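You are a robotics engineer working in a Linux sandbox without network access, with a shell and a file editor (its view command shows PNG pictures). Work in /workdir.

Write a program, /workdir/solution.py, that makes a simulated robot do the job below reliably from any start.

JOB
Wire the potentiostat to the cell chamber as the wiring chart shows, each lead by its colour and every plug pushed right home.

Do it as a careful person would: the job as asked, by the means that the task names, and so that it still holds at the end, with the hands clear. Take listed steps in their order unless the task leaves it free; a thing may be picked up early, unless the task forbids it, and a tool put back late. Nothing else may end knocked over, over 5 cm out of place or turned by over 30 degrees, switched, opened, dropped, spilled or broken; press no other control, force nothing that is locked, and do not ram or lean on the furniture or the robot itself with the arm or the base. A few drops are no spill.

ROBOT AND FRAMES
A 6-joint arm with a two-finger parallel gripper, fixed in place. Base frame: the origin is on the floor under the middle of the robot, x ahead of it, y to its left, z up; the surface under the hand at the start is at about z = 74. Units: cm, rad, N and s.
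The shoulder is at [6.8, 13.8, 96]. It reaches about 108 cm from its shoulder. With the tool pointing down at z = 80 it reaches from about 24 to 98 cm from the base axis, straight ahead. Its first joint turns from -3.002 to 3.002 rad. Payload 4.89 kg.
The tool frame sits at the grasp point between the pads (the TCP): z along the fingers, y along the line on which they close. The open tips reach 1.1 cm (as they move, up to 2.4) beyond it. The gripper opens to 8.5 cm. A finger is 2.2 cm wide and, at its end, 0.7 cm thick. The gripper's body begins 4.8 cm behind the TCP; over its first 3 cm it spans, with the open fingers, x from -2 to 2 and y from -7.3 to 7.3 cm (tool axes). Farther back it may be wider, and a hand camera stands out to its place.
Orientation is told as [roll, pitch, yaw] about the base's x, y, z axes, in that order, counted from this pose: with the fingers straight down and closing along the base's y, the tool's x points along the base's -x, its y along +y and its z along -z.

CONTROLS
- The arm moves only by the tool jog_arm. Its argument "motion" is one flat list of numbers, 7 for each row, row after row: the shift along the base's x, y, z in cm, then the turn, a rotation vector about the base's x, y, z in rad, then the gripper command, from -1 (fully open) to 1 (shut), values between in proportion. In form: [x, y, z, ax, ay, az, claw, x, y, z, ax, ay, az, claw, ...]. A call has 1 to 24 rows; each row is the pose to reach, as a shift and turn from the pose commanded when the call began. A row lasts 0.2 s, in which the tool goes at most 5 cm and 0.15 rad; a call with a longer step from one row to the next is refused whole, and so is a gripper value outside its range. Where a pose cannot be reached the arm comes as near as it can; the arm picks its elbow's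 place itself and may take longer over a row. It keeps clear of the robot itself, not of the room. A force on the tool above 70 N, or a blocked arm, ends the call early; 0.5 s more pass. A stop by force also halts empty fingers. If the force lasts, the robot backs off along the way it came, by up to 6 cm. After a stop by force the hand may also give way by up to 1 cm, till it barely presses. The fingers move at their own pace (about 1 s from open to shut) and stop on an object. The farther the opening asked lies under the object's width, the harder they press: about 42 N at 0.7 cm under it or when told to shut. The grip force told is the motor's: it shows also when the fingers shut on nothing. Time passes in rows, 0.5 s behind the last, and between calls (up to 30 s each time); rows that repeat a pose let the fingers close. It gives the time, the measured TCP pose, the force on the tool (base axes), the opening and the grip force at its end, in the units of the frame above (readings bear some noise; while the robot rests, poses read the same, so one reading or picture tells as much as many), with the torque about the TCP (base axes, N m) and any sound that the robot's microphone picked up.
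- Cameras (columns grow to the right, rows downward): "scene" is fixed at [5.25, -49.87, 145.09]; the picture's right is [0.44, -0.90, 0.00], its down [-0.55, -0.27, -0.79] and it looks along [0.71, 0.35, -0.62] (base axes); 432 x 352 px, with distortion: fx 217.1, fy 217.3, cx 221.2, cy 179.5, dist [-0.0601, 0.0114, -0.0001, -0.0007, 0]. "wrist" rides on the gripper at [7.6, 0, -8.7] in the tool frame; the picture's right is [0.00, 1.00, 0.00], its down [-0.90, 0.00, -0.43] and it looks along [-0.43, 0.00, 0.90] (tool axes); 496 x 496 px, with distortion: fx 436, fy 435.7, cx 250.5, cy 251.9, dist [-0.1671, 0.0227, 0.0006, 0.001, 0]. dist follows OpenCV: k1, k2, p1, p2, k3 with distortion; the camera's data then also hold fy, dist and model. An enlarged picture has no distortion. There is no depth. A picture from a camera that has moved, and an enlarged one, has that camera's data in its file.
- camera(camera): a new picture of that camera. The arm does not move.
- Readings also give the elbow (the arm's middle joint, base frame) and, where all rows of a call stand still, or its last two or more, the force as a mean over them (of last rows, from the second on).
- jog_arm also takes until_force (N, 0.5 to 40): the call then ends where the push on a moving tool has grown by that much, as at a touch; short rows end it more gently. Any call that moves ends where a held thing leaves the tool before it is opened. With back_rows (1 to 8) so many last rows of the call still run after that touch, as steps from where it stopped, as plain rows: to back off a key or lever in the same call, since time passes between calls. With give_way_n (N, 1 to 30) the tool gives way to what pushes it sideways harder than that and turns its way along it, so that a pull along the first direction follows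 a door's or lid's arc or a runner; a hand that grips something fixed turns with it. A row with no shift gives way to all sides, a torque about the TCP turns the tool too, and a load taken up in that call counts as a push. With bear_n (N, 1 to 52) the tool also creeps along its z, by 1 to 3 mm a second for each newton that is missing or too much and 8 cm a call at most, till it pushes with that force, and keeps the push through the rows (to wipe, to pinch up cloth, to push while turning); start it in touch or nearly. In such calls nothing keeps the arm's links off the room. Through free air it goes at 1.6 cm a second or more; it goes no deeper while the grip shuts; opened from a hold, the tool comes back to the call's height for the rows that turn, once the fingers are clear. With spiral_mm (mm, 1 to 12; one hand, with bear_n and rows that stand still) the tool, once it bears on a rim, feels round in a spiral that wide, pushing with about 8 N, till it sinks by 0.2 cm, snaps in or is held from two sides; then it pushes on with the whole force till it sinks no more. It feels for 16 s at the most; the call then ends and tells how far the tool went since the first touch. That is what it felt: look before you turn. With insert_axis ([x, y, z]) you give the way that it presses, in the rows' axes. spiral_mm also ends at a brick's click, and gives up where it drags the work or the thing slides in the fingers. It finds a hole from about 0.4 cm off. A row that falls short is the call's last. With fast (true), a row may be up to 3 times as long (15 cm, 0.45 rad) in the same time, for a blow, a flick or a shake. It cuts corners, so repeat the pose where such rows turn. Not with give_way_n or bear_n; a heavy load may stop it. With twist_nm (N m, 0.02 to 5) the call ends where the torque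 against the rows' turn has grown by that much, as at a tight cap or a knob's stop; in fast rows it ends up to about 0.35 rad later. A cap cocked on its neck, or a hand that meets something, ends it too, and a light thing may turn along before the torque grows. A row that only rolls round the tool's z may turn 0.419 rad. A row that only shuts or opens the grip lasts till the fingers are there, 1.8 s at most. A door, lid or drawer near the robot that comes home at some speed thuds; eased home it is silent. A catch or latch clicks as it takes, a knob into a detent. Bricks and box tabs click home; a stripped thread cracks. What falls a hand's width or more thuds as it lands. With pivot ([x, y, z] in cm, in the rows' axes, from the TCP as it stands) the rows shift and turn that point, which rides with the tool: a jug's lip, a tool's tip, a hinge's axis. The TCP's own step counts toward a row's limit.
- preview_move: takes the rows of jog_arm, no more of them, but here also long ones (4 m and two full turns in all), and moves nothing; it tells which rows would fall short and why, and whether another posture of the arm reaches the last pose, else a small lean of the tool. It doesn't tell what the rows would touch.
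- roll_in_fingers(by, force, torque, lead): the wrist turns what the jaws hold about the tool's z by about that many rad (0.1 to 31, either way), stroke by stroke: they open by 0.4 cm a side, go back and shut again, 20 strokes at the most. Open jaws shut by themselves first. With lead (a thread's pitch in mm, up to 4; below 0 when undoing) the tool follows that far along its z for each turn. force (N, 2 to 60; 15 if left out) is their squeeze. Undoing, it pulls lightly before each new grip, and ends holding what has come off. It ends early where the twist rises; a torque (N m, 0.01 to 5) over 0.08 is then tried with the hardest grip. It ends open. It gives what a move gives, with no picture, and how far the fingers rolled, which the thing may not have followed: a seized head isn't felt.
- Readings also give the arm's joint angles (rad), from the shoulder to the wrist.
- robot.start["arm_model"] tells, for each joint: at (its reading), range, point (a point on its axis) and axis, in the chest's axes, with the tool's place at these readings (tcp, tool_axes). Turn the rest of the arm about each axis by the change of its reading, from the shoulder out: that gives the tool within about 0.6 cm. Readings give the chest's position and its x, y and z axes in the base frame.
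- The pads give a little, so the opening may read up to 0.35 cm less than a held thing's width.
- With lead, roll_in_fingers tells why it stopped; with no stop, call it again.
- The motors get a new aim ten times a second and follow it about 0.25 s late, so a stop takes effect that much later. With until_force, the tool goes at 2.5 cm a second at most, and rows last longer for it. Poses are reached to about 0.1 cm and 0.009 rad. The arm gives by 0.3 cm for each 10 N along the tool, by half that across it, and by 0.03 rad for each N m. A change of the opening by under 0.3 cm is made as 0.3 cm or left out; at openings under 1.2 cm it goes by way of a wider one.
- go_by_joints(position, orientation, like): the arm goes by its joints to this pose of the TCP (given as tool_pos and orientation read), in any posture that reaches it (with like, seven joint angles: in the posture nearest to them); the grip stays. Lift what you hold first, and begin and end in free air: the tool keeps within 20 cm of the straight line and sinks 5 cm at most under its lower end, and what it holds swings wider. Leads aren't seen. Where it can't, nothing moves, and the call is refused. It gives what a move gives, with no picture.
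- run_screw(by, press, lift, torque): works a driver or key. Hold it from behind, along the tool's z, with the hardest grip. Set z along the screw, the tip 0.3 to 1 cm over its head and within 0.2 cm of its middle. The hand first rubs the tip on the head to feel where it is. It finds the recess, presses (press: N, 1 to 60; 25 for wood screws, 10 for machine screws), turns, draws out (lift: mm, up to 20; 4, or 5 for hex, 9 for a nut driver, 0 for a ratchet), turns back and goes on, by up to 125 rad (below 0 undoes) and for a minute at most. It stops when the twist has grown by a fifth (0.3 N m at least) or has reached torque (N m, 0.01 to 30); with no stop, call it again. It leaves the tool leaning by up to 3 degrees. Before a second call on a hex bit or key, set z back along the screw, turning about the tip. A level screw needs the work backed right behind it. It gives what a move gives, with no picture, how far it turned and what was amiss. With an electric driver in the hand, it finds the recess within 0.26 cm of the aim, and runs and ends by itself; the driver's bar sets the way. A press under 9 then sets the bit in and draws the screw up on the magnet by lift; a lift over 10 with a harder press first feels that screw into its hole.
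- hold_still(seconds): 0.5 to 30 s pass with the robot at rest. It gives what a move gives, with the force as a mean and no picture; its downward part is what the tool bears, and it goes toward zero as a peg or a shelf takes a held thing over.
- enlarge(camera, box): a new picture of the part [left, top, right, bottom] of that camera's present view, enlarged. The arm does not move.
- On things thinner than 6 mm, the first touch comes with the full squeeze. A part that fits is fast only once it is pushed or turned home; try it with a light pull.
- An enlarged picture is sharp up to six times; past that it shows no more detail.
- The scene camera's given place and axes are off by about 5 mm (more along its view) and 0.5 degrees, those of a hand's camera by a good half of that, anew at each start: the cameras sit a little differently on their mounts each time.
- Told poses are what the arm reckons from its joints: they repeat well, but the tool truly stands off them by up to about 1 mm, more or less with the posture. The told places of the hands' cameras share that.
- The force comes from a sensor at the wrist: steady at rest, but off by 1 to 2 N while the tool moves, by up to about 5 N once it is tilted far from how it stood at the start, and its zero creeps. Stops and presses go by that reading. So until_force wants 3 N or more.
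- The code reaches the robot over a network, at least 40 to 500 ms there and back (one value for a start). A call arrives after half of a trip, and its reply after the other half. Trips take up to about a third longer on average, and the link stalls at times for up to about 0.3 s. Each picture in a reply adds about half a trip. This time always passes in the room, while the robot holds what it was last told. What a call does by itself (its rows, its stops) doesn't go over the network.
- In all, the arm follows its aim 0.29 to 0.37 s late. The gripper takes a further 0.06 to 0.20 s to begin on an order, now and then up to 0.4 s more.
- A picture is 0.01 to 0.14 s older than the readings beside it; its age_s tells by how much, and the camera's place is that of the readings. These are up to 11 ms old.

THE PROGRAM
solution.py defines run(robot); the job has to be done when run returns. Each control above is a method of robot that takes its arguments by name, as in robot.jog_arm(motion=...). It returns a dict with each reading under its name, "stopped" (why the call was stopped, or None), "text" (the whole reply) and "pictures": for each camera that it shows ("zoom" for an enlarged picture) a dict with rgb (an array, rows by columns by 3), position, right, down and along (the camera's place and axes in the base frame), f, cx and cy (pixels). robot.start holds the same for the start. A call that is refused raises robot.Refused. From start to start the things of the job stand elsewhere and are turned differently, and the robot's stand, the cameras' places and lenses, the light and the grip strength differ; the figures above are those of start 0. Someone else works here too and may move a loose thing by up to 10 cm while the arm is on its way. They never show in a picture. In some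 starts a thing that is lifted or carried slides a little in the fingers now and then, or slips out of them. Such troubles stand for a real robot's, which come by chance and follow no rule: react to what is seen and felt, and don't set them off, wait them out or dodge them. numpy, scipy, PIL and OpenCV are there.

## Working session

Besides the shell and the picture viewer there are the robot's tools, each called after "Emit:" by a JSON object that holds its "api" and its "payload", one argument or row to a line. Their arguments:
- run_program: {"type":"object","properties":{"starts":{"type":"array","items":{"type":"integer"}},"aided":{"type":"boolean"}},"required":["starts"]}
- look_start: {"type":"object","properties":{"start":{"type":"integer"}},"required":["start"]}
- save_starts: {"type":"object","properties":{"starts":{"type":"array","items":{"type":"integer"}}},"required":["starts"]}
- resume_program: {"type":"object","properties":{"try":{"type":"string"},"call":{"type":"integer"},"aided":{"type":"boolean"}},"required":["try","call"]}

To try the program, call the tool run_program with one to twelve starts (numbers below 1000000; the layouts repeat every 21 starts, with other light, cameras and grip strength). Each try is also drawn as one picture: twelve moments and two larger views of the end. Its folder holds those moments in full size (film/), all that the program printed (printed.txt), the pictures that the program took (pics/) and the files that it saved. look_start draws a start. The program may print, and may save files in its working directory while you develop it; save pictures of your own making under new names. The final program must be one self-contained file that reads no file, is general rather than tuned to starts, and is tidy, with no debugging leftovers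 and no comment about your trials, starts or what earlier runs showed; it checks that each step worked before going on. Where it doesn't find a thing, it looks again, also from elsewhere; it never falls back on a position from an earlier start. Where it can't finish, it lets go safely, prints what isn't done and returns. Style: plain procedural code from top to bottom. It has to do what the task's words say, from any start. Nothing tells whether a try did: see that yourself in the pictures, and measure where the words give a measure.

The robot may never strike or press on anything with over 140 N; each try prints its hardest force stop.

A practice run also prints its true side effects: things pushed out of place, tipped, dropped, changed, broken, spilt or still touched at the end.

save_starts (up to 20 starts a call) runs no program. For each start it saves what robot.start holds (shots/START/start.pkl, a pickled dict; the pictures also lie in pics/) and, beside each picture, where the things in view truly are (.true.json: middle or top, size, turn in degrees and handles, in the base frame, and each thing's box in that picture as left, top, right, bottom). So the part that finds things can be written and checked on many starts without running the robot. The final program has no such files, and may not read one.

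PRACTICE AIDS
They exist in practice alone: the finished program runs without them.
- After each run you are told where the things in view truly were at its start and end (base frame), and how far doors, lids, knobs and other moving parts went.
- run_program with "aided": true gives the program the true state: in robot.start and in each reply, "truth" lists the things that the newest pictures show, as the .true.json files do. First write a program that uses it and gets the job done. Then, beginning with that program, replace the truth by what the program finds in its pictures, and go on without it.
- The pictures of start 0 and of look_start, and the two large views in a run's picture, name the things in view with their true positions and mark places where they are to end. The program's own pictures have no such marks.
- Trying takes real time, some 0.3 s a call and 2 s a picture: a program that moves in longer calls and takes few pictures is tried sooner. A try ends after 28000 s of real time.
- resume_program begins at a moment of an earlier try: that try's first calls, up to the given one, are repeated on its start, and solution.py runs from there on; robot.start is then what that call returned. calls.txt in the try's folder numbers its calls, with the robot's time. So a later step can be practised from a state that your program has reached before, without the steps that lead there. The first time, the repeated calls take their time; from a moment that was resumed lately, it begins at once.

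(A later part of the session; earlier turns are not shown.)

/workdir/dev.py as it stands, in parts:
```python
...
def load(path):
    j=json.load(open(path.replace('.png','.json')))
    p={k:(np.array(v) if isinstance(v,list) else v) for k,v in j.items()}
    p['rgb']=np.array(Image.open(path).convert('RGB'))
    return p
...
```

View /workdir/runs/018_start60/film.png

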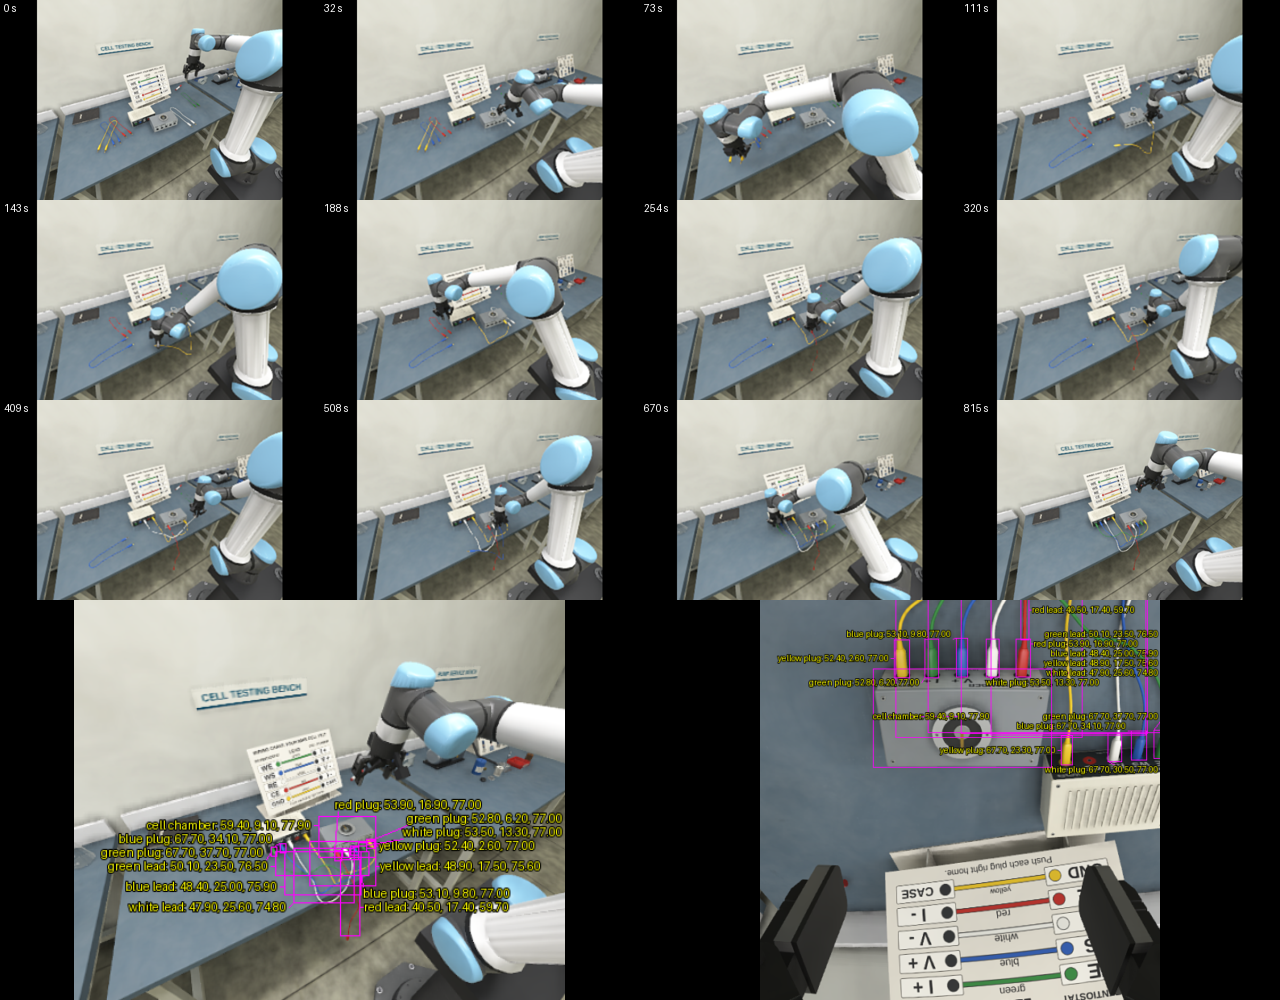

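```bash
cd /workdir && sed -n 420,760p core.py
```

```text
    joints = job['now']['joint angles']
    pose[5] += 2 * np.pi * np.round((joints[0] - joints[6] - pose[5]) / (2 * np.pi))
    return pose


def arm_turn(point):
    """The angle of the first joint with the TCP over a point."""
    return np.arctan2(point[1], point[0] - 6) - np.arcsin(min(1, 13.4 / np.hypot(point[0] - 6, point[1])))


def wound(point, heading):
    """The yaw nearest to a heading that the wrist can take with the TCP over that point."""
    return arm_turn(point) + np.clip(wrap(heading - arm_turn(point)), -WRIST_TURN, WRIST_TURN)


def jog(job, steps, **limits):
    """Runs rows of shift and turn with the present grip; tells whether they ran to their end."""
    claw = float(np.clip(1 - 2 * job['opening'] / 8.52, -1, 1))
    job['now'] = job['robot'].jog_arm(motion=[float(value) for step in steps for value in (*step, claw)], **limits)
    job['snapped'] |= 'snap' in str(job['now'].get('heard'))
    return not job['now']['stopped']


def move(job, goal, stride=4.5, **limits):
    """Goes straight to a pose of the TCP; tells whether it got there unhindered."""
    goal = np.r_[goal[:5], np.clip(goal[5], arm_turn(goal) - WRIST_TURN, arm_turn(goal) + WRIST_TURN)]
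    for _ in range(12):
        here = hand_pose(job)
        way = goal - here
        count = int(np.ceil(max(np.linalg.norm(way[:3]) / stride, np.linalg.norm(way[3:]) / 0.14, 1)))
        steps = [[*way[:3] * part, *Rotation.from_matrix(
                  tool_axes(here[3:] + way[3:] * part) @ tool_axes(here[3:]).T).as_rotvec()]
                 for part in np.arange(1, min(count, 20) + 1) / count]
        if not jog(job, steps, **limits):
            return False
        if count <= 20:
            break
    return np.linalg.norm(hand_pose(job)[:3] - goal[:3]) < 1


def shift(job, offset, stride=4.5, **limits):
    return move(job, hand_pose(job) + [*offset, 0, 0, 0], stride, **limits)


def rise_to(job, height, **limits):
    gap = height - hand_pose(job)[2]
    return gap < 0.3 or shift(job, gap * UP, **limits)


def set_grip(job, opening):
    job['opening'] = opening
    jog(job, [np.zeros(6)])


def holds_plug(job):
    return 0.9 < job['now']['gripper_width'] < 1.45


def finish_view(job, picture):
    return dict(make_view(picture, job['mount']), tcp=np.array(job['now']['tool_pos']),
                tool=tool_axes(job['now']['orientation']), opening=job['now']['gripper_width'])


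def look(job):
    return finish_view(job, job['robot'].camera(camera='wrist')['pictures']['wrist'])


def look_closely(job, point, reach):
    """An enlarged view of what lies within reach of a point."""
    lens, pose = job['lens'], hand_pose(job)
    tool = tool_axes(pose[3:])
    camera = dict(lens, at=pose[:3] + tool @ lens['at'], axes=lens['axes'] @ tool.T)
    half = np.clip(reach * lens['f'] / np.linalg.norm(point - camera['at']), 42, lens['size'] / 2)
    u, v = np.clip(project(camera, point), half, lens['size'] - half)
    box = [int(u - half), int(v - half), int(u + half), int(v + half)]
    return finish_view(job, job['robot'].enlarge(camera='wrist', box=box)['pictures']['zoom'])


def facing(job, point, distance, yaw, pitch, above=0.0):
    """The pose of the TCP from which the camera sees a point at that distance, above its middle by an angle."""
    tool = tool_axes([0, pitch, yaw])
    sight = tool @ ([0, -np.sin(above), np.cos(above)] @ job['lens']['axes'])
    return np.r_[point - distance * sight - tool @ job['lens']['at'], 0, pitch, yaw]


# ---------------------------------------------------------------- getting to know the bench

def begin(robot):
    """The record of the job: the hand camera's place on the tool and its error, the opening asked for, the boxes'
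    poses and lettering, the bench's edge, where each lead was last seen, and for each plug in a socket how far it
    may seem to stand out before it is pressed again."""
    view = mounted(robot.start['pictures']['wrist'], np.zeros(6))
    tool = tool_axes(robot.start['orientation'])
    lens = {key: view[key] for key in ('f', 'fy', 'cx', 'cy', 'dist') if key in view}
    lens.update(at=(view['at'] - robot.start['tool_pos']) @ tool, axes=view['axes'] @ tool, size=len(view['rgb']))
    return {'robot': robot, 'now': robot.start, 'lens': lens, 'mount': np.zeros(6), 'opening': WIDE,
            'boxes': {}, 'faces': {}, 'edge': 0.0, 'seen': {}, 'seated': {}, 'snapped': False}


def overview(job, x, pitch):
    """Views from high up along the whole bench."""
    rise_to(job, CARRY)
    views = []
    for y in (-20, 4, 28, 52)[::1 if hand_pose(job)[1] < 16 else -1]:
        move(job, [x, y, OVERVIEW, 0, pitch, 0])
        views.append(look(job))
    return views


def find_boxes(job):
    """Finds both boxes, the bench's edge and where the leads lie."""
    views = []
    for x, pitch in ((32, -0.15), (36, -0.45), (48, -0.1)):
        views += overview(job, x, pitch)
        found = {name: find_panel(views, name, (38, -35), (88, 60)) for name in LABELS}
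        if all(matches.sum() > 1.6 for _, matches in found.values()):
            break
    else:
        return False
    job['boxes'] = {name: pose for name, (pose, _) in found.items()}
    job['edge'] = find_bench_edge(views, min(pose[0] for pose in job['boxes'].values()))
    spotted = {colour: [] for colour in CHART}
    for view in views:
        plan = map_bench(job, view, (job['edge'] - 2, view['at'][1] - 30), (88, view['at'][1] + 30))
        for colour in CHART:
            spotted[colour] += spot_plugs(plan, colour)
    for colour, entries in spotted.items():
        if entries:
            job['seen'][colour] = middle_of(max(entries, key=lambda entry: entry[0])[1])
    return True


def check_box(job, name):
    """Follows a box's pose by its lettering, from farther back if it has moved; tells whether it was seen."""
    pose = job['boxes'][name]
    for turn in (None, 0, 0.5, -0.5):
        if turn is not None:
            move(job, facing(job, place(pose, SOCKETS[2] + UP), 36, pose[2] + turn, -0.45, 0.1), 2, until_force=12)
        view = look(job)
        for reach in (0.9,) if turn is None else (0.9, 10.8):
            found, likeness = follow_box(view, job['faces'][name], pose, reach)
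            if likeness > 0.56:
                job['boxes'][name] = found
                return True
    return False


def crowding(job, name, other):
    """How far the other box stands sideways from the path to this box's nearest socket; below 0 it is in the path."""
    depth, width, _ = BOX_SIZE[other]
    footprint = place(job['boxes'][other], lattice(np.linspace(0, depth, 12), (-width / 2, width / 2), [0]))
    ahead, left, _ = in_axes_of(job['boxes'][name], footprint).T
    left = (left * np.sign(left.mean()))[(ahead > -10) & (ahead < -0.5)]
    return left.min(initial=np.inf) - SOCKETS[0, 1]


def make_room(job):
    """Slides a box sideways if it stands in front of the other one's sockets; tells whether they are free."""
    for name, other in itertools.permutations(LABELS):
        for _ in range(3):
            gap = crowding(job, name, other)
            if gap > 3:
                break
            pose, (depth, width, _) = job['boxes'][other], BOX_SIZE[other]
            side = np.sign(pose[1] - job['boxes'][name][1])
            away = side * level_axes(pose[2])[1]
            start = place(pose, [depth / 2, -side * (width / 2 + 2.5), 4.5])
            rise_to(job, CARRY)
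            job['opening'] = 5.5
            move(job, [*start[:2], CARRY, 0, 0, pose[2] + side * np.pi / 2])
            if not shift(job, (start[2] - CARRY) * UP, 1, until_force=8):
                rise_to(job, CARRY)
                return False
            shift(job, (6.6 - gap) * away, 0.4, until_force=40)
            slid = (hand_pose(job)[:3] - start) @ away - 1.4
            shift(job, -1.5 * away, 1)
            rise_to(job, CARRY)
            job['opening'] = WIDE
            job['boxes'][other] = pose = pose + slid * away
            move(job, facing(job, place(pose, SOCKETS[2]), 34, pose[2], -0.3, 0.1))
            if job['faces']:
                found = check_box(job, other)
            else:
                job['boxes'][other], matches = find_panel([look(job)], other, pose[:2] - 16, pose[:2] + 16)
                found = matches.sum() > 1.6
            if not found:
                return False
    return all(crowding(job, *names) > 3 for names in itertools.permutations(LABELS))


def measure_boxes(job):
    """Views each panel from three sides, which fixes its pose and the camera's mount, and learns its lettering."""
    sightings, fronts = [], {}
    for name in sorted(LABELS, key=lambda name: abs(job['boxes'][name][1] - hand_pose(job)[1])):
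        pose = job['boxes'][name]
        middle = place(pose, SOCKETS[2] + UP)
        for turn, pitch in ((0.5, -0.3), (-0.5, -0.3), (0, -0.6)):
            move(job, facing(job, middle, 26, pose[2] + turn, pitch, 0.1))
            fronts[name] = view = look_closely(job, middle, 11)
            pose, matches = find_panel([view], name, pose[:2] - 14, pose[:2] + 14)
            if matches.sum() < 1.2:
                pose = job['boxes'][name]
                continue
            job['boxes'][name] = pose
            for index in np.flatnonzero(matches > 0.3):
                centre, clarity = find_socket(view, place(pose, SOCKETS[index]), pose[2], 0.42)
                sightings.append((view, name, index, project(view, centre)))
    if any(sum(entry[1] == name for entry in sightings) < 4 for name in LABELS):
        return False
    job['mount'], job['boxes'] = adjust(sightings, job['boxes'])
    job['faces'] = {name: lettering(mounted(fronts[name], job['mount']), job['boxes'][name]) for name in LABELS}
    return True


# ---------------------------------------------------------------- taking a plug

def socket_of(colour, name):
    return LABELS[name].index(CHART[colour][list(LABELS).index(name)])


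def socket_place(job, colour, name, out=0.0):
    """The middle of the socket that takes that lead, or a point so far in front of it."""
    return place(job['boxes'][name], SOCKETS[socket_of(colour, name)] - [out, 0, 0])


def is_seated(job, view, colour, plug):
    """Whether a plug that was spotted on the bench's plan is really one that sits in a socket."""
    sight = unit(middle_of(plug) - view['at'])
    return any(np.linalg.norm(np.cross(socket_place(job, colour, name, BODY / 2) - view['at'], sight)) < 1.5
               for name in LABELS if (colour, name) in job['seated'])


def plugs_near(job, view, colour, point, reach):
    """The plan round a point and the loose plugs of that colour on it."""
    plan = map_bench(job, view, point[:2] - reach, point[:2] + reach)
    return plan, [(match, plug) for match, plug in spot_plugs(plan, colour) if not is_seated(job, view, colour, plug)]


def plugs_in_close_view(job, view, colour, point):
    """The plan round a point and the loose plugs on it that both colour and outline bear out."""
    plan, spotted = plugs_near(job, view, colour, point, 6)
    fits = [(match, *right_way_round(view, plug)) for match, plug in spotted if match > 0.6]
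    return plan, [plug for match, plug, outline in fits if outline > 0.45 and match + outline > 1.32]


def front_of_boxes(job):
    return min(place(pose, [0, side, 0])[0] for pose in job['boxes'].values() for side in (-10, 10))


def find_plugs(job, colour, count):
    """Looks for so many loose plugs of a lead, first where it should lie and then all over the bench."""
    front = front_of_boxes(job)
    spots = [np.array([x, y, BENCH]) for x in (front - 10, front + 12) for y in (-35, -12, 12, 35, 58)]
    if colour in job['seen']:
        spots = sorted(spots + [job['seen'][colour]], key=lambda spot: np.linalg.norm(spot - job['seen'][colour]))
    rise_to(job, CARRY)
    job['opening'] = WIDE
    found = []
    for spot in spots:
        station = facing(job, spot, 44, 0, 0.1)
        station[0] = max(station[0], 32)
        move(job, station)
        for _, guess in plugs_near(job, look(job), colour, spot, 28)[1][:4]:
            if len(found) < count and all(np.linalg.norm(guess[:3] - plug[:3]) > 1.1 for plug, _ in found):
                point = middle_of(guess)
                plan, plugs = plugs_in_close_view(job, look_closely(job, point, 7), colour, point)
                found += [(plug, plan) for plug in plugs
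                          if all(np.linalg.norm(middle_of(plug) - middle_of(other)) > 1.1 for other, _ in found)]
        if len(found) >= count or (found and spot is not spots[0]):
            break
    return found


def grip_pose(plug):
    """The pose of the TCP with the fingers square on a plug's body, as far as the hand can lean."""
    point = plug[:3] - GRIP_BACK * pin_axis(plug)
    point[2] = max(point[2], BENCH + PLUG_RADIUS)
    orientation = [0, -np.clip(plug[4] + 0.02, -0.6, 0.4) * (abs(plug[4]) > 0.09), wound(point, plug[3])]
    return np.r_[point - GRIP_ABOVE * tool_axes(orientation)[:, 2], orientation]


def room_for_hand(job, pose):
    """How far the hand, down at that pose, stays from the robot, the boxes and the seated plugs; below 0 it can't."""
    room = np.hypot(*pose[:2]) - NEAREST
    for name, box in job['boxes'].items():
        depth, width, _ = BOX_SIZE[name]
        blocks = [((depth / 2, 0), (depth / 2, width / 2), (2.0, 5.5, 5.0))]
        blocks += [((-PLUG_END / 2, SOCKETS[socket_of(colour, name), 1]), (PLUG_END / 2, PLUG_RADIUS), (1.1, 2.3, 0))
                   for colour, where in job['seated'] if where == name]
        for middle, half, (along, across, above) in blocks:
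            section = lattice(np.linspace(-along, along, 5), np.linspace(-across, across, 11), [0, -above])
            hand = pose[:3] + section @ tool_axes(pose[3:]).T
            room = min(room, (np.abs(in_axes_of(box, hand)[:, :2] - middle) - half).max(-1).min())
    return room


def clutter(plan, poses):
    """How much cord or plug lies where the fingers would come down, for each pose (x, y, yaw), from 0 to 1."""
    cords = np.max([plan[colour] for colour in CHART], 0)
    return read_plan(plan, cords, poses, np.linspace(-1.2, 1.2, 9), np.r_[-2:-1.2:0.25, 1.25:2.1:0.25])


def best_plug(job, found, failed):
    """The plug that is easiest to take, of those that the hand has room for and has not failed on, or None."""
    choices = []
    for plug, plan in found:
        pose = grip_pose(plug)
        if room_for_hand(job, pose) > 0 and all(np.linalg.norm(plug[:3] - other[:3]) > 1 for other in failed):
            choices.append((8 * clutter(plan, pose[[0, 1, 5]]) + 3 * abs(wrap(pose[5] - plug[3])), plug))
    return min(choices, key=lambda choice: choice[0])[1] if choices else None


def view_plug(job, colour, plug):
    """Views a plug from two places close above it; gives the plan round it and its true pose, or None if it's gone."""
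    for _ in range(3):
        hover, views = grip_pose(plug) * [1, 1, 0, 0, 0, 1] + [0, 0, CARRY, 0, 0, 0], []
        for aside in (5, 0):
            move(job, hover + [*(aside * level_axes(hover[5])[1] + aside / 5 * UP), 0, 0, 0])
            views.append(look_closely(job, middle_of(plug), 5.5))
        plan, spotted = plugs_near(job, views[-1], colour, middle_of(plug), 6)
        spotted.sort(key=lambda entry: np.linalg.norm(middle_of(entry[1]) - middle_of(plug)))
        fits = ((match, *locate_plug(views, guess)) for match, guess in spotted if match > 0.6)
        before, plug = plug, next((fit for match, fit, outline in fits if outline > max(0.45, 1.25 - match)), None)
        if plug is None or (np.linalg.norm(plug[:2] - before[:2]) < 1.5 and abs(wrap(plug[3] - before[3])) < 0.3):
            break
    if plug is not None and plug[2] < BENCH + PLUG_RADIUS + 0.25 and abs(plug[4]) < 0.06:
        plug, _ = fit_plug(views, np.r_[plug[:2], BENCH + PLUG_RADIUS, plug[3], 0], 0.03)
    return plan, plug


def take_plug(job, colour, plug):
    """Grips a plug; gives its pose in the hand (ahead, left, up, yaw, rise), or None if it isn't held square."""
    job['opening'] = AJAR
    plan, plug = view_plug(job, colour, plug)
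    if plug is None or room_for_hand(job, grip_pose(plug)) < 0:
        return None
    pose = grip_pose(plug)
    asides = np.outer([0, -0.45, 0.45], level_axes(pose[5])[1])
    pose[:3] += asides[np.argmin(clutter(plan, pose[[0, 1, 5]] + asides) + [0, 0.08, 0.08])]
    clearance = 0.4 if clutter(plan, pose[[0, 1, 5]]) > 0.04 else 0.18
    pose[2] = max(pose[2], BENCH + FINGERTIP * np.cos(pose[4]) + 1.1 * abs(np.sin(pose[4])) + clearance)
```

```bash
cd /workdir && sed -n 760,1101p core.py
```

```text
    pose[2] = max(pose[2], BENCH + FINGERTIP * np.cos(pose[4]) + 1.1 * abs(np.sin(pose[4])) + clearance)
    move(job, np.r_[pose[:2], CARRY - 1.5, pose[3:]])
    if not move(job, pose, 0.5, until_force=8) and hand_pose(job)[2] > pose[2] + 0.3:
        return None
    set_grip(job, SHUT)
    if not holds_plug(job):
        set_grip(job, AJAR)
        return None
    ahead, _, up, _, rise = hold_of(hand_pose(job), plug)
    return np.array([ahead, 0, up - 0.08, 0, rise]) if abs(rise) < 0.2 else None


# ---------------------------------------------------------------- bringing a plug to its socket

def carry(job, way, stride, **limits):
    """Goes through the poses; tells whether nothing held the lead back and the plug is still in the hand."""
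    return all(move(job, pose, stride, **limits) and holds_plug(job) for pose in way)


def upright(points, yaw):
    """Poses of the TCP at these points with the fingers straight down."""
    return [np.r_[point, 0, 0, yaw] for point in points]


def vantage(job, colour, name):
    """The pose from which the camera sees the lettering round a socket."""
    return facing(job, socket_place(job, colour, name), 25, job['boxes'][name][2], -0.7, 0.14)


def within_hoist(x, y):
    """The point nearest to (x, y) over which the arm reaches the hoisting height."""
    offset = np.array([x - 6, y])
    return np.r_[offset * min(1, FARTHEST / np.linalg.norm(offset)) + [6, 0], HOIST]


def hoist(job):
    """Draws the whole lead out toward the robot and up, till it hangs clear of the boxes and the other leads."""
    here = hand_pose(job)
    x = min(max(here[0] - 12, job['edge'] + 7, NEAREST + 2), front_of_boxes(job) - 8)
    span = np.sqrt(max(FARTHEST ** 2 - (x - 6) ** 2, 400))
    top = within_hoist(x, np.clip(here[1], -span, span))
    if carry(job, [here + [*2 * UP, 0, 0, 0]] + upright([[x, here[1], CARRY + 4], top], here[5]), 2, until_force=8):
        return True
    # A cord that is caught under a box comes free under a firmer pull from right above, which eases that side up.
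    # The hand leans out for it, both to reach there and to take the pull along the plug.
    sides = [place(pose, [7, side, 0]) for pose in job['boxes'].values() for side in (-11, 11)]
    side = min(sides, key=lambda side: np.hypot(side[1] - here[1], max(side[0] - here[0] - 30, 0)))
    way = [np.r_[side[:2], z, 0, -0.9, arm_turn(side)] for z in (max(hand_pose(job)[2], BENCH + 22), HOIST + 1)]
    return holds_plug(job) and carry(job, way + upright([top], arm_turn(top)), 2, until_force=22)


def clear_spot(job, colour, wish):
    """A spot near the wished one that is clear of other leads, the boxes, the bench's edge and the robot."""
    front = front_of_boxes(job)
    plan = map_bench(job, look(job), (job['edge'], wish[1] - 22), (front, wish[1] + 22), 0.2)
    cords = ndimage.gaussian_filter(np.max([plan[other] for other in CHART if other != colour], 0), 3 / plan['step'])
    x, y, _ = np.moveaxis(plan['grid'], -1, 0)
    cost = (40 * cords + ~plan['seen'] + np.hypot(x - wish[0], y - wish[1]) / 8 + np.maximum(x + 10 - front, 0) / 3
            + np.maximum(job['edge'] + 8 - x, 0) + np.maximum(NEAREST + 5 - np.hypot(x, y), 0))
    job['seen'][colour] = plan['grid'].reshape(-1, 3)[np.argmin(cost)]
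    return job['seen'][colour][:2]


def lay_out(job, colour, name):
    """Lands the free plug of the hanging lead on the other box's side and pays the cord out toward the socket."""
    socket, goal = socket_place(job, colour, name), vantage(job, colour, name)
    side = np.sign(sum(pose[1] - job['boxes'][name][1] for pose in job['boxes'].values()))
    wish = np.array([(job['edge'] + front_of_boxes(job)) / 2, socket[1] + 32 * side])
    ahead = 5.5 * level_axes(goal[5])[0, :2]
    if not carry(job, upright([within_hoist(*wish + ahead)], goal[5]), 2.5):
        return False
    above = within_hoist(*clear_spot(job, colour, wish) + ahead)
    taut = np.sqrt(max((HANG - 4) ** 2 - np.sum((goal[:2] - above[:2]) ** 2), 400))
    way = [above, [*above[:2], BENCH + HANG - 1], [*goal[:2], BENCH + taut], goal[:3]]
    return carry(job, upright(way, goal[5]), 2)


def bring_over(job, colour, name):
    """Brings the second plug of a lead along the front of the boxes to its socket."""
    here, goal = hand_pose(job), vantage(job, colour, name)
    way = [here + [*2 * UP, 0, 0, 0]] + upright([[min(here[0], front_of_boxes(job) - 5), here[1], CARRY]], here[5])
    return carry(job, way + upright([goal[:3]], goal[5]), 2, until_force=8)


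def put_down(job, colour):
    """Lays what the hand holds on a clear part of the bench and takes the hand away."""
    here = hand_pose(job)
    job['seen'][colour] = np.r_[here[:2], BENCH]
    if job['opening'] == SHUT and job['now']['gripper_width'] > 0.15:
        lane = (job['edge'] + front_of_boxes(job)) / 2
        if move(job, [lane + 3, here[1], BENCH + 24, 0, 0, here[5]], 2, until_force=8):
            spot = clear_spot(job, colour, [lane, here[1]])
            move(job, [*spot, BENCH + 10, 0, 0, here[5]], 2, until_force=8)
        move(job, [*hand_pose(job)[:2], BENCH + FINGERTIP + 0.6, 0, 0, here[5]], 1, until_force=5)
    let_go(job)


def shift_by_cord(job, colour):
    """Moves a lead by a pinch on its cord where no plug of it can be taken; tells whether a cord was seen."""
    spot = job['seen'].get(colour, hand_pose(job))
    rise_to(job, CARRY)
    job['opening'] = WIDE
    for distance, reach in ((44, 26), (24, 7)):
        station = facing(job, np.r_[spot[:2], BENCH], distance, 0, 0.1, 0.2)
        move(job, np.r_[max(station[0], NEAREST), station[1:]])
        plan = map_bench(job, look(job), spot[:2] - reach, spot[:2] + reach, height=0.3)
        points = plan['grid'][plan[colour] > 0.6]
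        points = points[(points[:, 0] > job['edge'] + 2) & (points[:, 0] < front_of_boxes(job) + 14)]
        poses = np.array([[x, y, yaw] for x, y, _ in points[::len(points) // 200 + 1] for yaw in np.r_[-1.5:1.6:0.2]])
        if not len(poses):
            return False
        along = np.linspace(-1.2, 1.2, 7)
        thin = np.subtract(*[read_plan(plan, plan[colour], poses, along, across) for across in ([0], (-0.5, 0.5))])
        order = np.argsort(4 * clutter(plan, poses) + np.linalg.norm(poses[:, :2] - spot[:2], axis=1) / 25 - thin)
        poses = [np.r_[x, y, CARRY, 0, 0, yaw] for x, y, yaw in poses[order][thin[order] > 0.4]]
        spot = next((pose for pose in poses if room_for_hand(job, pose) > 0.5), None)
        if spot is None:
            return False
    job['opening'] = AJAR
    move(job, spot)
    shift(job, (BENCH + FINGERTIP - 0.08 - CARRY) * UP, 0.6, until_force=6)
    set_grip(job, SHUT)
    if job['now']['gripper_width'] > 0.15 and shift(job, 10 * UP, 1, until_force=8):
        move(job, [*hand_pose(job)[:5], np.copysign(np.pi / 2, spot[5])], until_force=8)
    put_down(job, colour)
    return True


def let_go(job):
    set_grip(job, AJAR)
    rise_to(job, CARRY)


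# ---------------------------------------------------------------- plugging in

def plug_in_hand(pose, held):
    """The held plug's pose with the TCP at that pose."""
    axes = (tool_axes(pose[3:]) * [-1, 1, -1]).T
    return np.r_[pose[:3] + held[:3] @ axes, pose[5] + held[3], held[4] - pose[4]]


def hold_of(pose, plug):
    """The inverse of plug_in_hand."""
    axes = (tool_axes(pose[3:]) * [-1, 1, -1]).T
    return np.r_[axes @ (plug[:3] - pose[:3]), plug[3] - pose[5], plug[4] + pose[4]]


def pin_tip(pose, held):
    plug = plug_in_hand(pose, held)
    return plug[:3] + PIN * pin_axis(plug)


def aimed(held, point, yaw):
    """The pose of the TCP that puts the held plug's tip at a point, with the pin level."""
    pose = np.array([0, 0, 0, 0, held[4], yaw])
    return np.r_[point - pin_tip(pose, held), pose[3:]]


def slid(held, along, tilt):
    """A plug's pose in the hand after it has slid forward and tilted up between the pads."""
    return held + [along + GRIP_BACK * (np.cos(tilt) - 1), 0, GRIP_BACK * np.sin(tilt), 0, tilt]


def sight_pin(job, colour, name, held):
    """From one view of both: the plug's pose in the hand and its socket's middle, or None if either is amiss."""
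    pose = hand_pose(job)
    view = look_closely(job, plug_in_hand(pose, held)[:3], 4.2)
    fits = []
    for tilt in np.arange(-0.32, 0.33, 0.02):
        plugs = np.array([plug_in_hand(pose, slid(held, along, tilt)) for along in np.arange(-1.2, 1.3, 0.1)])
        plug, match = fit_plug([view], plugs[np.argmax(outline_match(view, plugs))], 0.01)
        fits.append([*hold_of(pose, plug), match - 0.04 * abs(tilt)])
    holds, matches = np.array(fits)[:, :5], np.array(fits)[:, 5]
    alike = np.abs(holds - holds[np.argmax(matches)]).max(1) < 0.25
    held = np.average(holds, 0, alike * np.exp((matches - matches.max()) / 0.006))
    socket, clarity = find_socket(view, socket_place(job, colour, name), job['boxes'][name][2], 0.5)
    socket = view['at'] + (socket - view['at']) * (BENCH + SOCKETS[0, 2] - view['at'][2]) / (socket - view['at'])[2]
    return (held, socket) if matches.max() > 0.5 and clarity > 0.35 and -0.35 < held[4] < 0.26 else None


def push(job, inward, distance, force):
    """Creeps along the socket's axis till the force is reached."""
    count = int(np.clip(np.ceil(distance / 0.1), 1, 24))
    jog(job, [[*inward * distance * (row + 1) / count, 0, 0, 0] for row in range(count)], until_force=force)


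def pin_depth(job, held, socket, yaw):
    return (pin_tip(hand_pose(job), held) - socket) @ level_axes(yaw)[0]


def start_pin(job, held, socket, yaw):
    """Gets the pin into the hole, feeling for it where it meets the rim; gives the plug's pose in the hand or None."""
    inward = level_axes(yaw)[0]
    for _ in range(3):
        for _ in range(2):
            move(job, aimed(held, socket - 0.4 * inward, yaw), 0.5, until_force=9)
        push(job, inward, PIN + 0.7, 9)
        touch = pin_depth(job, held, socket, yaw)
        if job['snapped'] or touch > FREE_DEPTH - 0.3:
            return held
        jog(job, [np.zeros(6)] * 3, bear_n=10, spiral_mm=6, insert_axis=inward.tolist())
        depth = pin_depth(job, held, socket, yaw)
        if job['snapped'] or depth - touch > 0.7 or (depth - touch > 0.25 and depth > 0.9):
            return np.r_[held[0] + max(-touch, 0), held[1:4], (held[4] + hand_pose(job)[4] - 0.015) / 2]
        # A touch that comes early or late shows how far the plug was misjudged along the line of sight.
        held = held + np.clip(0.1 - touch, -0.8, 0.8) * np.array([1, 0, -0.94, 0, 0])
        shift(job, -(max(depth, touch, 0) + 1.2) * inward, 0.5)
    return None


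def push_home(job, held, socket, yaw):
    """Pushes on the started plug till it snaps in, and no farther than that should take."""
    if not job['snapped']:
        move(job, aimed(held, pin_tip(hand_pose(job), held), yaw), 0.5)
        push(job, level_axes(yaw)[0], max(PIN - pin_depth(job, held, socket, yaw), 0) + 0.6, 18)


def press_again(job, socket, yaw, out, insist):
    """Takes a new, straight grip on a plug that stands so far out and pushes; tells whether it was there."""
    held, inward = np.array([GRIP_BACK, 0, -GRIP_ABOVE, 0, 0]), level_axes(yaw)[0]
    pose = aimed(held, socket + (PIN - np.clip(out, 0, 1.2)) * inward, yaw)
    job['opening'] = AJAR
    move(job, np.r_[pose[:2], CARRY, pose[3:]])
    move(job, pose, 0.5, until_force=8)
    set_grip(job, SHUT)
    if not holds_plug(job):
        return False
    job['snapped'] = False
    push_home(job, held, socket, yaw)
    if insist and not job['snapped']:
        # A box that slides away under a slow push stands up to a brisk one.
        shift(job, -0.5 * inward, 0.5)
        shift(job, 1.3 * inward, 1.5)
    return True


def insert(job, colour, name, held):
    """Aims the held plug at its socket and pushes it in; tells whether its pin is in there."""
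    if not (carry(job, [vantage(job, colour, name)], 2, until_force=10) and check_box(job, name)):
        return False
    yaw = job['boxes'][name][2]
    goal = aimed(held, socket_place(job, colour, name, STAND_OFF), yaw)
    above = goal + [*(6 * UP - 1.5 * level_axes(yaw)[0]), 0, 0, 0]
    if not (carry(job, [above], 2.5) and carry(job, [goal], 0.5, until_force=6)):
        return False
    sighting = sight_pin(job, colour, name, held)
    job['snapped'] = False
    held = None if sighting is None else start_pin(job, *sighting, yaw)
    if held is None:
        return False
    push_home(job, held, sighting[1], yaw)
    return True


def wire_lead(job, colour):
    """Plugs in the loose ends of a lead, the far box first so that the other end stays on its own side."""
    failed = []
    for _ in range(7):
        open_ends = [name for name in LABELS if (colour, name) not in job['seated']]
        if not open_ends:
            return
        found = find_plugs(job, colour, len(open_ends))
        plug = best_plug(job, found, failed)
        if found:
            job['seen'][colour] = middle_of(found[0][0] if plug is None else plug)
        if plug is None:
            if shift_by_cord(job, colour):
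                continue
            return
        name = max(open_ends, key=lambda name: np.linalg.norm(socket_place(job, colour, name) - plug[:3]))
        held = take_plug(job, colour, plug)
        brought = held is not None and (hoist(job) and lay_out(job, colour, name) if len(open_ends) == 2
                                        else bring_over(job, colour, name))
        if brought and insert(job, colour, name, held):
            job['seated'][colour, name] = HEARD if job['snapped'] else UNHEARD
            let_go(job)
            if not job['snapped']:
                check_plugs(job, name)
        else:
            failed.append(plug)
            put_down(job, colour)
            make_room(job)


# ---------------------------------------------------------------- checking the work

def seating(job, view, colour, name):
    """How far a plug stands out of its socket in the view, or None if it isn't seen there."""
    yaw, socket = job['boxes'][name][2], socket_place(job, colour, name)
    outs = np.arange(-0.2, 1.5, 0.05)
    plugs = np.array([[*socket_place(job, colour, name, out), yaw, 0] for out in outs])
    best = np.argmax(outline_match(view, plugs))
    plan = map_bench(job, view, socket[:2] - 9, socket[:2] + 9, height=SOCKETS[0, 2])
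    shown = read_plan(plan, plan[colour], plugs[best, [0, 1, 3]], np.linspace(-2.8, -1.2, 5), (-0.35, 0, 0.35))
    return outs[best] if shown > 0.5 else None


def check_plugs(job, name):
    """Looks at a box's plugs and presses on each that doesn't show as home; tells whether none needed that."""
    rise_to(job, CARRY)
    job['opening'] = WIDE
    middle = place(job['boxes'][name], SOCKETS[2] - [1, 0, 0])
    move(job, facing(job, middle, 26, job['boxes'][name][2], -0.3, 0.1))
    check_box(job, name)
    view = look_closely(job, middle, 10)
    outs = {colour: seating(job, view, colour, name) for colour in CHART if (colour, name) in job['seated']}
    doubtful = [colour for colour, out in outs.items() if (0.2 if out is None else out) > job['seated'][colour, name]]
    for colour in doubtful:
        out, unheard = outs[colour] or 0, job['seated'][colour, name] < HEARD
        if press_again(job, socket_place(job, colour, name), job['boxes'][name][2], out, unheard or out > FELT):
            job['seated'][colour, name] = FLUSH if unheard and not job['snapped'] else FELT
        else:
            del job['seated'][colour, name]
        let_go(job)
    return not doubtful


def wire_up(job):
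    """Does the job, going over it again while something is amiss; gives what is still not done."""
    if not (find_boxes(job) and make_room(job) and measure_boxes(job)):
        return ['no lead is plugged in, as the two panels were not found with room before them']
    for _ in range(3):
        for colour in CHART:
            wire_lead(job, colour)
        undone = [f'not every plug at the {name} was seen to be right home' for name in LABELS
                  if not check_plugs(job, name)]
        undone += [f'the {colour} lead is not in the {name}' for colour in CHART for name in LABELS
                   if (colour, name) not in job['seated']]
        if not undone:
            break
    return undone


def run(robot):
    job = begin(robot)
    try:
        undone = wire_up(job)
    except robot.Refused as refusal:
        undone = [f'only {len(job["seated"])} of the ten plugs are in, as a call was refused: {refusal}']
        put_down(job, next(iter(CHART)))
    rise_to(job, OVERVIEW)
    print('Not done: ' + '; '.join(undone) if undone else 'Done: all ten plugs are home.')
```

```bash
cd /workdir && ls runs/018_start60 runs/018_start60/film; ls runs/018_start60/pics | wc -l; head -c 1500 runs/018_start60/calls.txt; cat shf.sh; cat mont.py; cat devsol.py; cat tracer.py
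```

```text
runs/018_start60:
calls.txt
film
film.png
pics
printed.txt
solution.py

runs/018_start60/film:
00_0s.png
01_32s.png
02_73s.png
03_111s.png
04_143s.png
05_188s.png
06_254s.png
07_320s.png
08_409s.png
09_508s.png
10_670s.png
11_815s.png
250
1 2.3 s jog_arm
2 2.4 s camera
3 4.4 s jog_arm
4 4.5 s camera
5 6.7 s jog_arm
6 6.8 s camera
7 8.8 s jog_arm
8 8.9 s camera
9 15.9 s jog_arm
10 19.8 s jog_arm
11 24.5 s jog_arm
12 26.8 s jog_arm
13 27.9 s jog_arm
14 29.1 s jog_arm
15 32.2 s jog_arm
16 32.3 s camera
17 34.1 s jog_arm
18 34.2 s enlarge
19 36.7 s jog_arm
20 36.8 s enlarge
21 38.7 s jog_arm
22 38.8 s enlarge
23 40.9 s jog_arm
24 41.0 s enlarge
25 43.5 s jog_arm
26 43.6 s enlarge
27 45.5 s jog_arm
28 45.6 s enlarge
29 48.6 s jog_arm
30 48.7 s camera
31 49.0 s enlarge
32 54.1 s jog_arm
33 54.2 s enlarge
34 55.3 s jog_arm
35 55.4 s enlarge
36 57.2 s jog_arm
37 61.4 s jog_arm
38 62.9 s jog_arm
39 64.4 s jog_arm
40 72.9 s jog_arm
41 89.6 s jog_arm
42 92.8 s jog_arm
43 97.5 s jog_arm
44 97.6 s camera
45 98.6 s jog_arm
46 100.3 s jog_arm
47 104.7 s jog_arm
48 107.6 s jog_arm
49 109.3 s jog_arm
50 109.4 s camera
51 111.3 s jog_arm
52 114.7 s jog_arm
53 114.8 s enlarge
54 118.2 s jog_arm
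55 119.1 s jog_arm
56 123.9 s jog_arm
57 124.8 s jog_arm
58 127.8 s jog_arm
59 129.5 s jog_arm
60 130.6 s jog_arm
61 133.2 s jog_arm
62 133.3 s camera
63 133.6 s enlarge
64 136.1 s jog_arm
65 136.2 s enlarge
66 137.4 s jog_arm
67 137.5 s enlarge
68 139.3 s jog_arm
69 143.4 s jog_arm
70 145.0 s jog_arm
71 146.5 s jog_arm
72 150.4 s jog_arm
73 157.6 s jog_arm
74 159.5 s jog_arm
75 159.6 s camera
76 161.7 s jog_arm
77 165.0 s jog_arm
78 165.1 s enlarge
79 168.2 s jog_arm
80 169.1 s jog_arm
81 174.2 s jog_arm
82 175.1 s jog_arm
83 177.8 s jogsh () 
{ 
    awk -v a=$2 -v b=$3 '{if(match($0,/#[0-9]+ /)&&$1~/^#/){n=substr($1,2)+0}} n>=a&&n<=b' runs/$1/log.txt | sed 's/^ *//; s/stopped in row \([0-9]*\): the force on the tool changed/S\1/; s/until_force/uf/' | cut -c1-${4:-170}
}
import sys
from PIL import Image, ImageDraw
def mont(files,out,cols=3,scale=1.0,labels=None):
    ims=[Image.open(f).convert('RGB') if isinstance(f,str) else Image.fromarray(f) for f in files]
    w=int(max(i.width for i in ims)*scale);h=int(max(i.height for i in ims)*scale)
    rows=(len(ims)+cols-1)//cols
    M=Image.new('RGB',(w*min(cols,len(ims)),h*rows))
    d=ImageDraw.Draw(M)
    for k,i in enumerate(ims):
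        if scale!=1: i=i.resize((int(i.width*scale),int(i.height*scale)),Image.LANCZOS)
        M.paste(i,((k%cols)*w,(k//cols)*h))
        t=labels[k] if labels else (files[k].split('/')[-1] if isinstance(files[k],str) else str(k))
        d.text(((k%cols)*w+3,(k//cols)*h+3),t,fill=(255,255,0))
    M.save(out)
if __name__=='__main__':
    mont(sys.argv[4:],sys.argv[1],int(sys.argv[2]),float(sys.argv[3]))
import sys; sys.path.insert(0,'/workdir')
from tracer import traced
def run(robot): traced(robot)
"""dev only: traces core's steps into log.txt / trace.pkl"""
import numpy as np, pickle, time, traceback, importlib.util, shutil
def fmt(v,d=0):
        if 'robot' in v: return 'job'
        if 'log' in v: return 'view#%s'%v.get('n')
        if 'grid' in v: return 'plan'
        return '{'+', '.join(f'{k}:{fmt(x)}' for k,x in v.items())+'}'
    if isinstance(v,np.ndarray): return str(np.round(v,3).tolist()) if v.size<=12 else f'array{v.shape}'
    if isinstance(v,(list,tuple)): return '['+', '.join(fmt(x) for x in v[:6])+(' ...' if len(v)>6 else '')+']'
    if isinstance(v,(float,np.floating)): return '%.3f'%v
    return str(v)
def slim(v):
        if 'robot' in v: return {k:slim(x) for k,x in v.items() if k not in('robot','now')}
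        if 'grid' in v: return 'plan'
        return {k:slim(x) for k,x in v.items() if k not in('log','rgb')}
    if isinstance(v,(list,tuple)): return [slim(x) for x in v]
    if isinstance(v,set): return set(v)
    if isinstance(v,np.ndarray): return v.copy()
    return v
SKIP={'wrap','unit','level_axes','tool_axes','place','in_axes_of','pin_axis','lattice','bench_grid','climb','mounted','make_view','project','sample','hidden_by','contrast','socket_match','lettering','map_bench','read_plan','plug_match','middle_of','outline_match','hand_pose','wound','jog','move','shift','rise_to','set_grip','holds_plug','finish_view','look','look_closely','facing','socket_of','socket_place','is_seated','grip_pose','plug_in_hand','hold_of','aimed','spot_plugs','run','begin','front_of_boxes','arm_turn','within_hoist','slid','pin_depth','clutter','room_for_hand','vantage','pin_tip','carry','let_go','upright','wire_up','crowding'}
def traced(robot,entry='run',prepare=None):
    shutil.copy('/workdir/core.py','core_used.py')
    spec=importlib.util.spec_from_file_location('core','/workdir/core.py'); core=importlib.util.module_from_spec(spec); spec.loader.exec_module(core)
    st={'n':0,'d':0,'truth':None}; f=open('log.txt','w',buffering=1); pk=open('trace.pkl','wb')
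    def log(*a): print('  '*st['d']+' '.join(map(str,a)),file=f)
    class Proxy:
        start=robot.start; Refused=robot.Refused
        def __getattr__(self,name):
            def call(**kw):
                r=getattr(robot,name)(**kw); st['n']+=1
                if r.get('pictures'):
                    for p in r['pictures'].values(): p['n']=st['n']
                    st['truth']=r.get('truth'); log(f"#{st['n']} {name} {kw.get('camera')} {kw.get('box','')}")
                    pickle.dump(('pic',st['n'],st['truth']),pk)
                elif 'tool_pos' in r:
                    ex={k:fmt(v) for k,v in kw.items() if k!='motion'}
                    log(f"#{st['n']} t{r['clock']:.0f} {name if name!='jog_arm' else len(kw['motion'])//7} {ex or ''} {r['tool_pos']} {r['orientation']} F{r['force']} w{r['gripper_width']}",*(['STOP',str(r['stopped'])[:110]] if r['stopped'] else []),*(['HEARD',r['heard']] if r.get('heard') else []))
                return r
            return call
    def hook(name,fn):
        def w(*a,**k):
            n0=st['n']; big=any(isinstance(x,dict) and 'robot' in x for x in a) and name not in('room_for_hand','plugs_near','push','best_plug')
            args=slim(a)
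            if big: log('>',name,fmt(list(a[1:]))); st['d']+=1
            try: r=fn(*a,**k)
            finally:
                if big: st['d']-=1
            (name!='fit_plug') and log('<',name,'' if big else fmt([x for x in a if not(isinstance(x,dict) and 'robot' in x)])[:150],'=',fmt(r)[:400])
            pickle.dump(('call',name,n0,st['n'],args,slim(r)),pk); pk.flush()
            return r
        return w
    for name,fn in list(vars(core).items()):
        if callable(fn) and getattr(fn,'__module__',None)=='core' and name not in SKIP: setattr(core,name,hook(name,fn))
    core.print=lambda *a:(print(*a),log('PRINT',*a))
    try:
        if prepare: prepare(core,Proxy(),log)
        else: core.run(Proxy())
    except Exception:
        log(traceback.format_exc()); print(traceback.format_exc()[-600:])
```

```bash
cd /workdir && awk 'NR>=75 && NR<=175' runs/018_start60/calls.txt | cut -c1-200
```

```text
75 159.6 s camera
76 161.7 s jog_arm
77 165.0 s jog_arm
78 165.1 s enlarge
79 168.2 s jog_arm
80 169.1 s jog_arm
81 174.2 s jog_arm
82 175.1 s jog_arm
83 177.8 s jog_arm
84 179.4 s jog_arm
85 180.5 s jog_arm
86 182.8 s jog_arm
87 182.9 s camera
88 183.3 s enlarge
89 188.3 s jog_arm
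90 190.0 s jog_arm
91 190.1 s enlarge
92 191.3 s jog_arm
93 191.4 s enlarge
94 193.2 s jog_arm
95 197.4 s jog_arm
96 198.9 s jog_arm
97 200.5 s jog_arm
98 210.4 s jog_arm
99 227.0 s jog_arm
100 229.3 s jog_arm
101 234.0 s jog_arm
102 236.1 s jog_arm
103 236.2 s camera
104 237.2 s jog_arm
105 238.9 s jog_arm
106 242.7 s jog_arm
107 246.0 s jog_arm
108 247.7 s jog_arm
109 247.8 s camera
110 250.2 s jog_arm
111 253.6 s jog_arm
112 253.7 s enlarge
113 256.7 s jog_arm
114 257.7 s jog_arm
115 262.8 s jog_arm
116 263.7 s jog_arm
117 266.4 s jog_arm
118 268.2 s jog_arm
119 269.3 s jog_arm
120 272.0 s jog_arm
121 272.1 s camera
122 273.8 s jog_arm
123 273.9 s camera
124 276.2 s jog_arm
125 276.3 s camera
126 276.7 s enlarge
127 279.1 s jog_arm
128 279.2 s camera
129 281.6 s jog_arm
130 281.7 s camera
131 284.3 s jog_arm
132 284.4 s camera
133 284.8 s enlarge
134 286.7 s jog_arm
135 286.8 s camera
136 289.6 s jog_arm
137 289.8 s camera
138 291.8 s jog_arm
139 291.9 s camera
140 294.5 s jog_arm
141 294.6 s camera
142 296.6 s jog_arm
143 296.7 s camera
144 301.5 s jog_arm
145 301.6 s camera
146 304.9 s jog_arm
147 305.1 s camera
148 305.5 s enlarge
149 310.4 s jog_arm
150 312.0 s jog_arm
151 312.1 s enlarge
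152 313.4 s jog_arm
153 313.5 s enlarge
154 315.7 s jog_arm
155 319.8 s jog_arm
156 321.3 s jog_arm
157 322.9 s jog_arm
158 328.6 s jog_arm
159 345.2 s jog_arm
160 347.5 s jog_arm
161 352.2 s jog_arm
162 353.5 s jog_arm
163 353.7 s camera
164 355.0 s jog_arm
165 356.8 s jog_arm
166 361.6 s jog_arm
167 362.5 s jog_arm
168 365.0 s jog_arm
169 366.8 s jog_arm
170 366.9 s camera
171 368.9 s jog_arm
172 372.2 s jog_arm
173 372.4 s enlarge
174 375.5 s jog_arm
175 376.5 s jog_arm
```

```bash
cd /workdir && ls runs/018_start60/pics | grep png | tr '\n' ' ' | cut -c1-2500; cat runs/018_start60/calls.txt | awk '$4=="camera"||$4=="enlarge"{n++; print n":"$1}' | tr '\n' ' '
```

```text
000_scene.png 000_wrist.png 002_wrist.png 004_wrist.png 007_wrist.png 009_wrist.png 020_wrist.png 022_zoom.png 024_zoom.png 027_zoom.png 029_zoom.png 031_zoom.png 034_zoom.png 036_wrist.png 037_zoom.png 040_zoom.png 042_zoom.png 055_wrist.png 062_wrist.png 066_zoom.png 078_wrist.png 079_zoom.png 081_zoom.png 083_zoom.png 093_wrist.png 096_zoom.png 107_wrist.png 108_zoom.png 112_zoom.png 114_zoom.png 127_wrist.png 134_wrist.png 138_zoom.png 148_wrist.png 150_wrist.png 152_wrist.png 153_zoom.png 155_wrist.png 157_wrist.png 160_wrist.png 161_zoom.png 163_wrist.png 165_wrist.png 167_wrist.png 169_wrist.png 171_wrist.png 174_wrist.png 176_wrist.png 177_zoom.png 180_zoom.png 182_zoom.png 194_wrist.png 202_wrist.png 205_zoom.png 215_wrist.png 216_zoom.png 218_zoom.png 220_zoom.png 229_wrist.png 232_zoom.png 242_wrist.png 243_zoom.png 244_zoom.png 246_zoom.png 248_zoom.png 259_wrist.png 265_wrist.png 268_zoom.png 278_wrist.png 279_zoom.png 289_wrist.png 290_zoom.png 292_zoom.png 294_zoom.png 303_wrist.png 306_zoom.png 315_wrist.png 316_zoom.png 320_zoom.png 322_zoom.png 333_wrist.png 340_wrist.png 343_zoom.png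 353_wrist.png 354_zoom.png 356_zoom.png 358_zoom.png 366_wrist.png 370_zoom.png 379_wrist.png 380_zoom.png 382_wrist.png 383_zoom.png 385_wrist.png 387_wrist.png 389_wrist.png 391_wrist.png 393_wrist.png 396_wrist.png 398_wrist.png 400_wrist.png 402_wrist.png 404_wrist.png 406_wrist.png 408_wrist.png 410_wrist.png 411_zoom.png 413_wrist.png 414_zoom.png 416_wrist.png 418_wrist.png 420_wrist.png 422_wrist.png 424_wrist.png 427_wrist.png 429_wrist.png 431_wrist.png 433_wrist.png 435_wrist.png 437_wrist.png 439_wrist.png 441_wrist.png 442_zoom.png 444_wrist.png 445_zoom.png 
1:2 2:4 3:6 4:8 5:16 6:18 7:20 8:22 9:24 10:26 11:28 12:30 13:31 14:33 15:35 16:44 17:50 18:53 19:62 20:63 21:65 22:67 23:75 24:78 25:87 26:88 27:91 28:93 29:103 30:109 31:112 32:121 33:123 34:125 35:126 36:128 37:130 38:132 39:133 40:135 41:137 42:139 43:141 44:143 45:145 46:147 47:148 48:151 49:153 50:163 51:170 52:173 53:182 54:183 55:185 56:187 57:195 58:198 59:207 60:208 61:209 62:211 63:213 64:222 65:228 66:231 67:240 68:241 69:250 70:251 71:253 72:255 73:263 74:266 75:275 76:276 77:279 78:281 79:291 80:298 81:301 82:310 83:311 84:313 85:315 86:323 87:326 88:335 89:336 90:338 91:339 92:341 93:343 94:345 95:347 96:349 97:351 98:353 99:355 100:357 101:359 102:361 103:363 104:365 105:366 106:368 107:369 108:371 109:373 110:375 111:377 112:379 113:381 114:383 115:385 116:387 117:389 118:391 119:393 120:395 121:396 122:398 123:399 
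```

```bash
cd /workdir && P=runs/018_start60/pics; python3 mont.py tmp/m.png 3 1.0 $P/127_wrist.png $P/134_wrist.png $P/148_wrist.png $P/150_wrist.png $P/174_wrist.png $P/176_wrist.png; for n in 127 134 148 150 174 176; do python3 -c "
import json;d=json.load(open('$P/${n}_wrist.json'));print($n,d['position'],d['along'])"; done
```

```text
127 [40.58, 44.88, 142.69] [0.4281, -0.0451, -0.9027]
134 [33.48, 18.92, 90.38] [0.9065, -0.0882, -0.4128]
148 [33.55, 48.61, 115.95] [0.3383, -0.0002, -0.9411]
150 [27.94, 57.94, 115.44] [0.3388, -0.0002, -0.9409]
174 [42.03, 48.56, 117.43] [0.3426, -0.0027, -0.9395]
176 [34.58, -4.43, 116.03] [0.3374, 0.0094, -0.9413]
```

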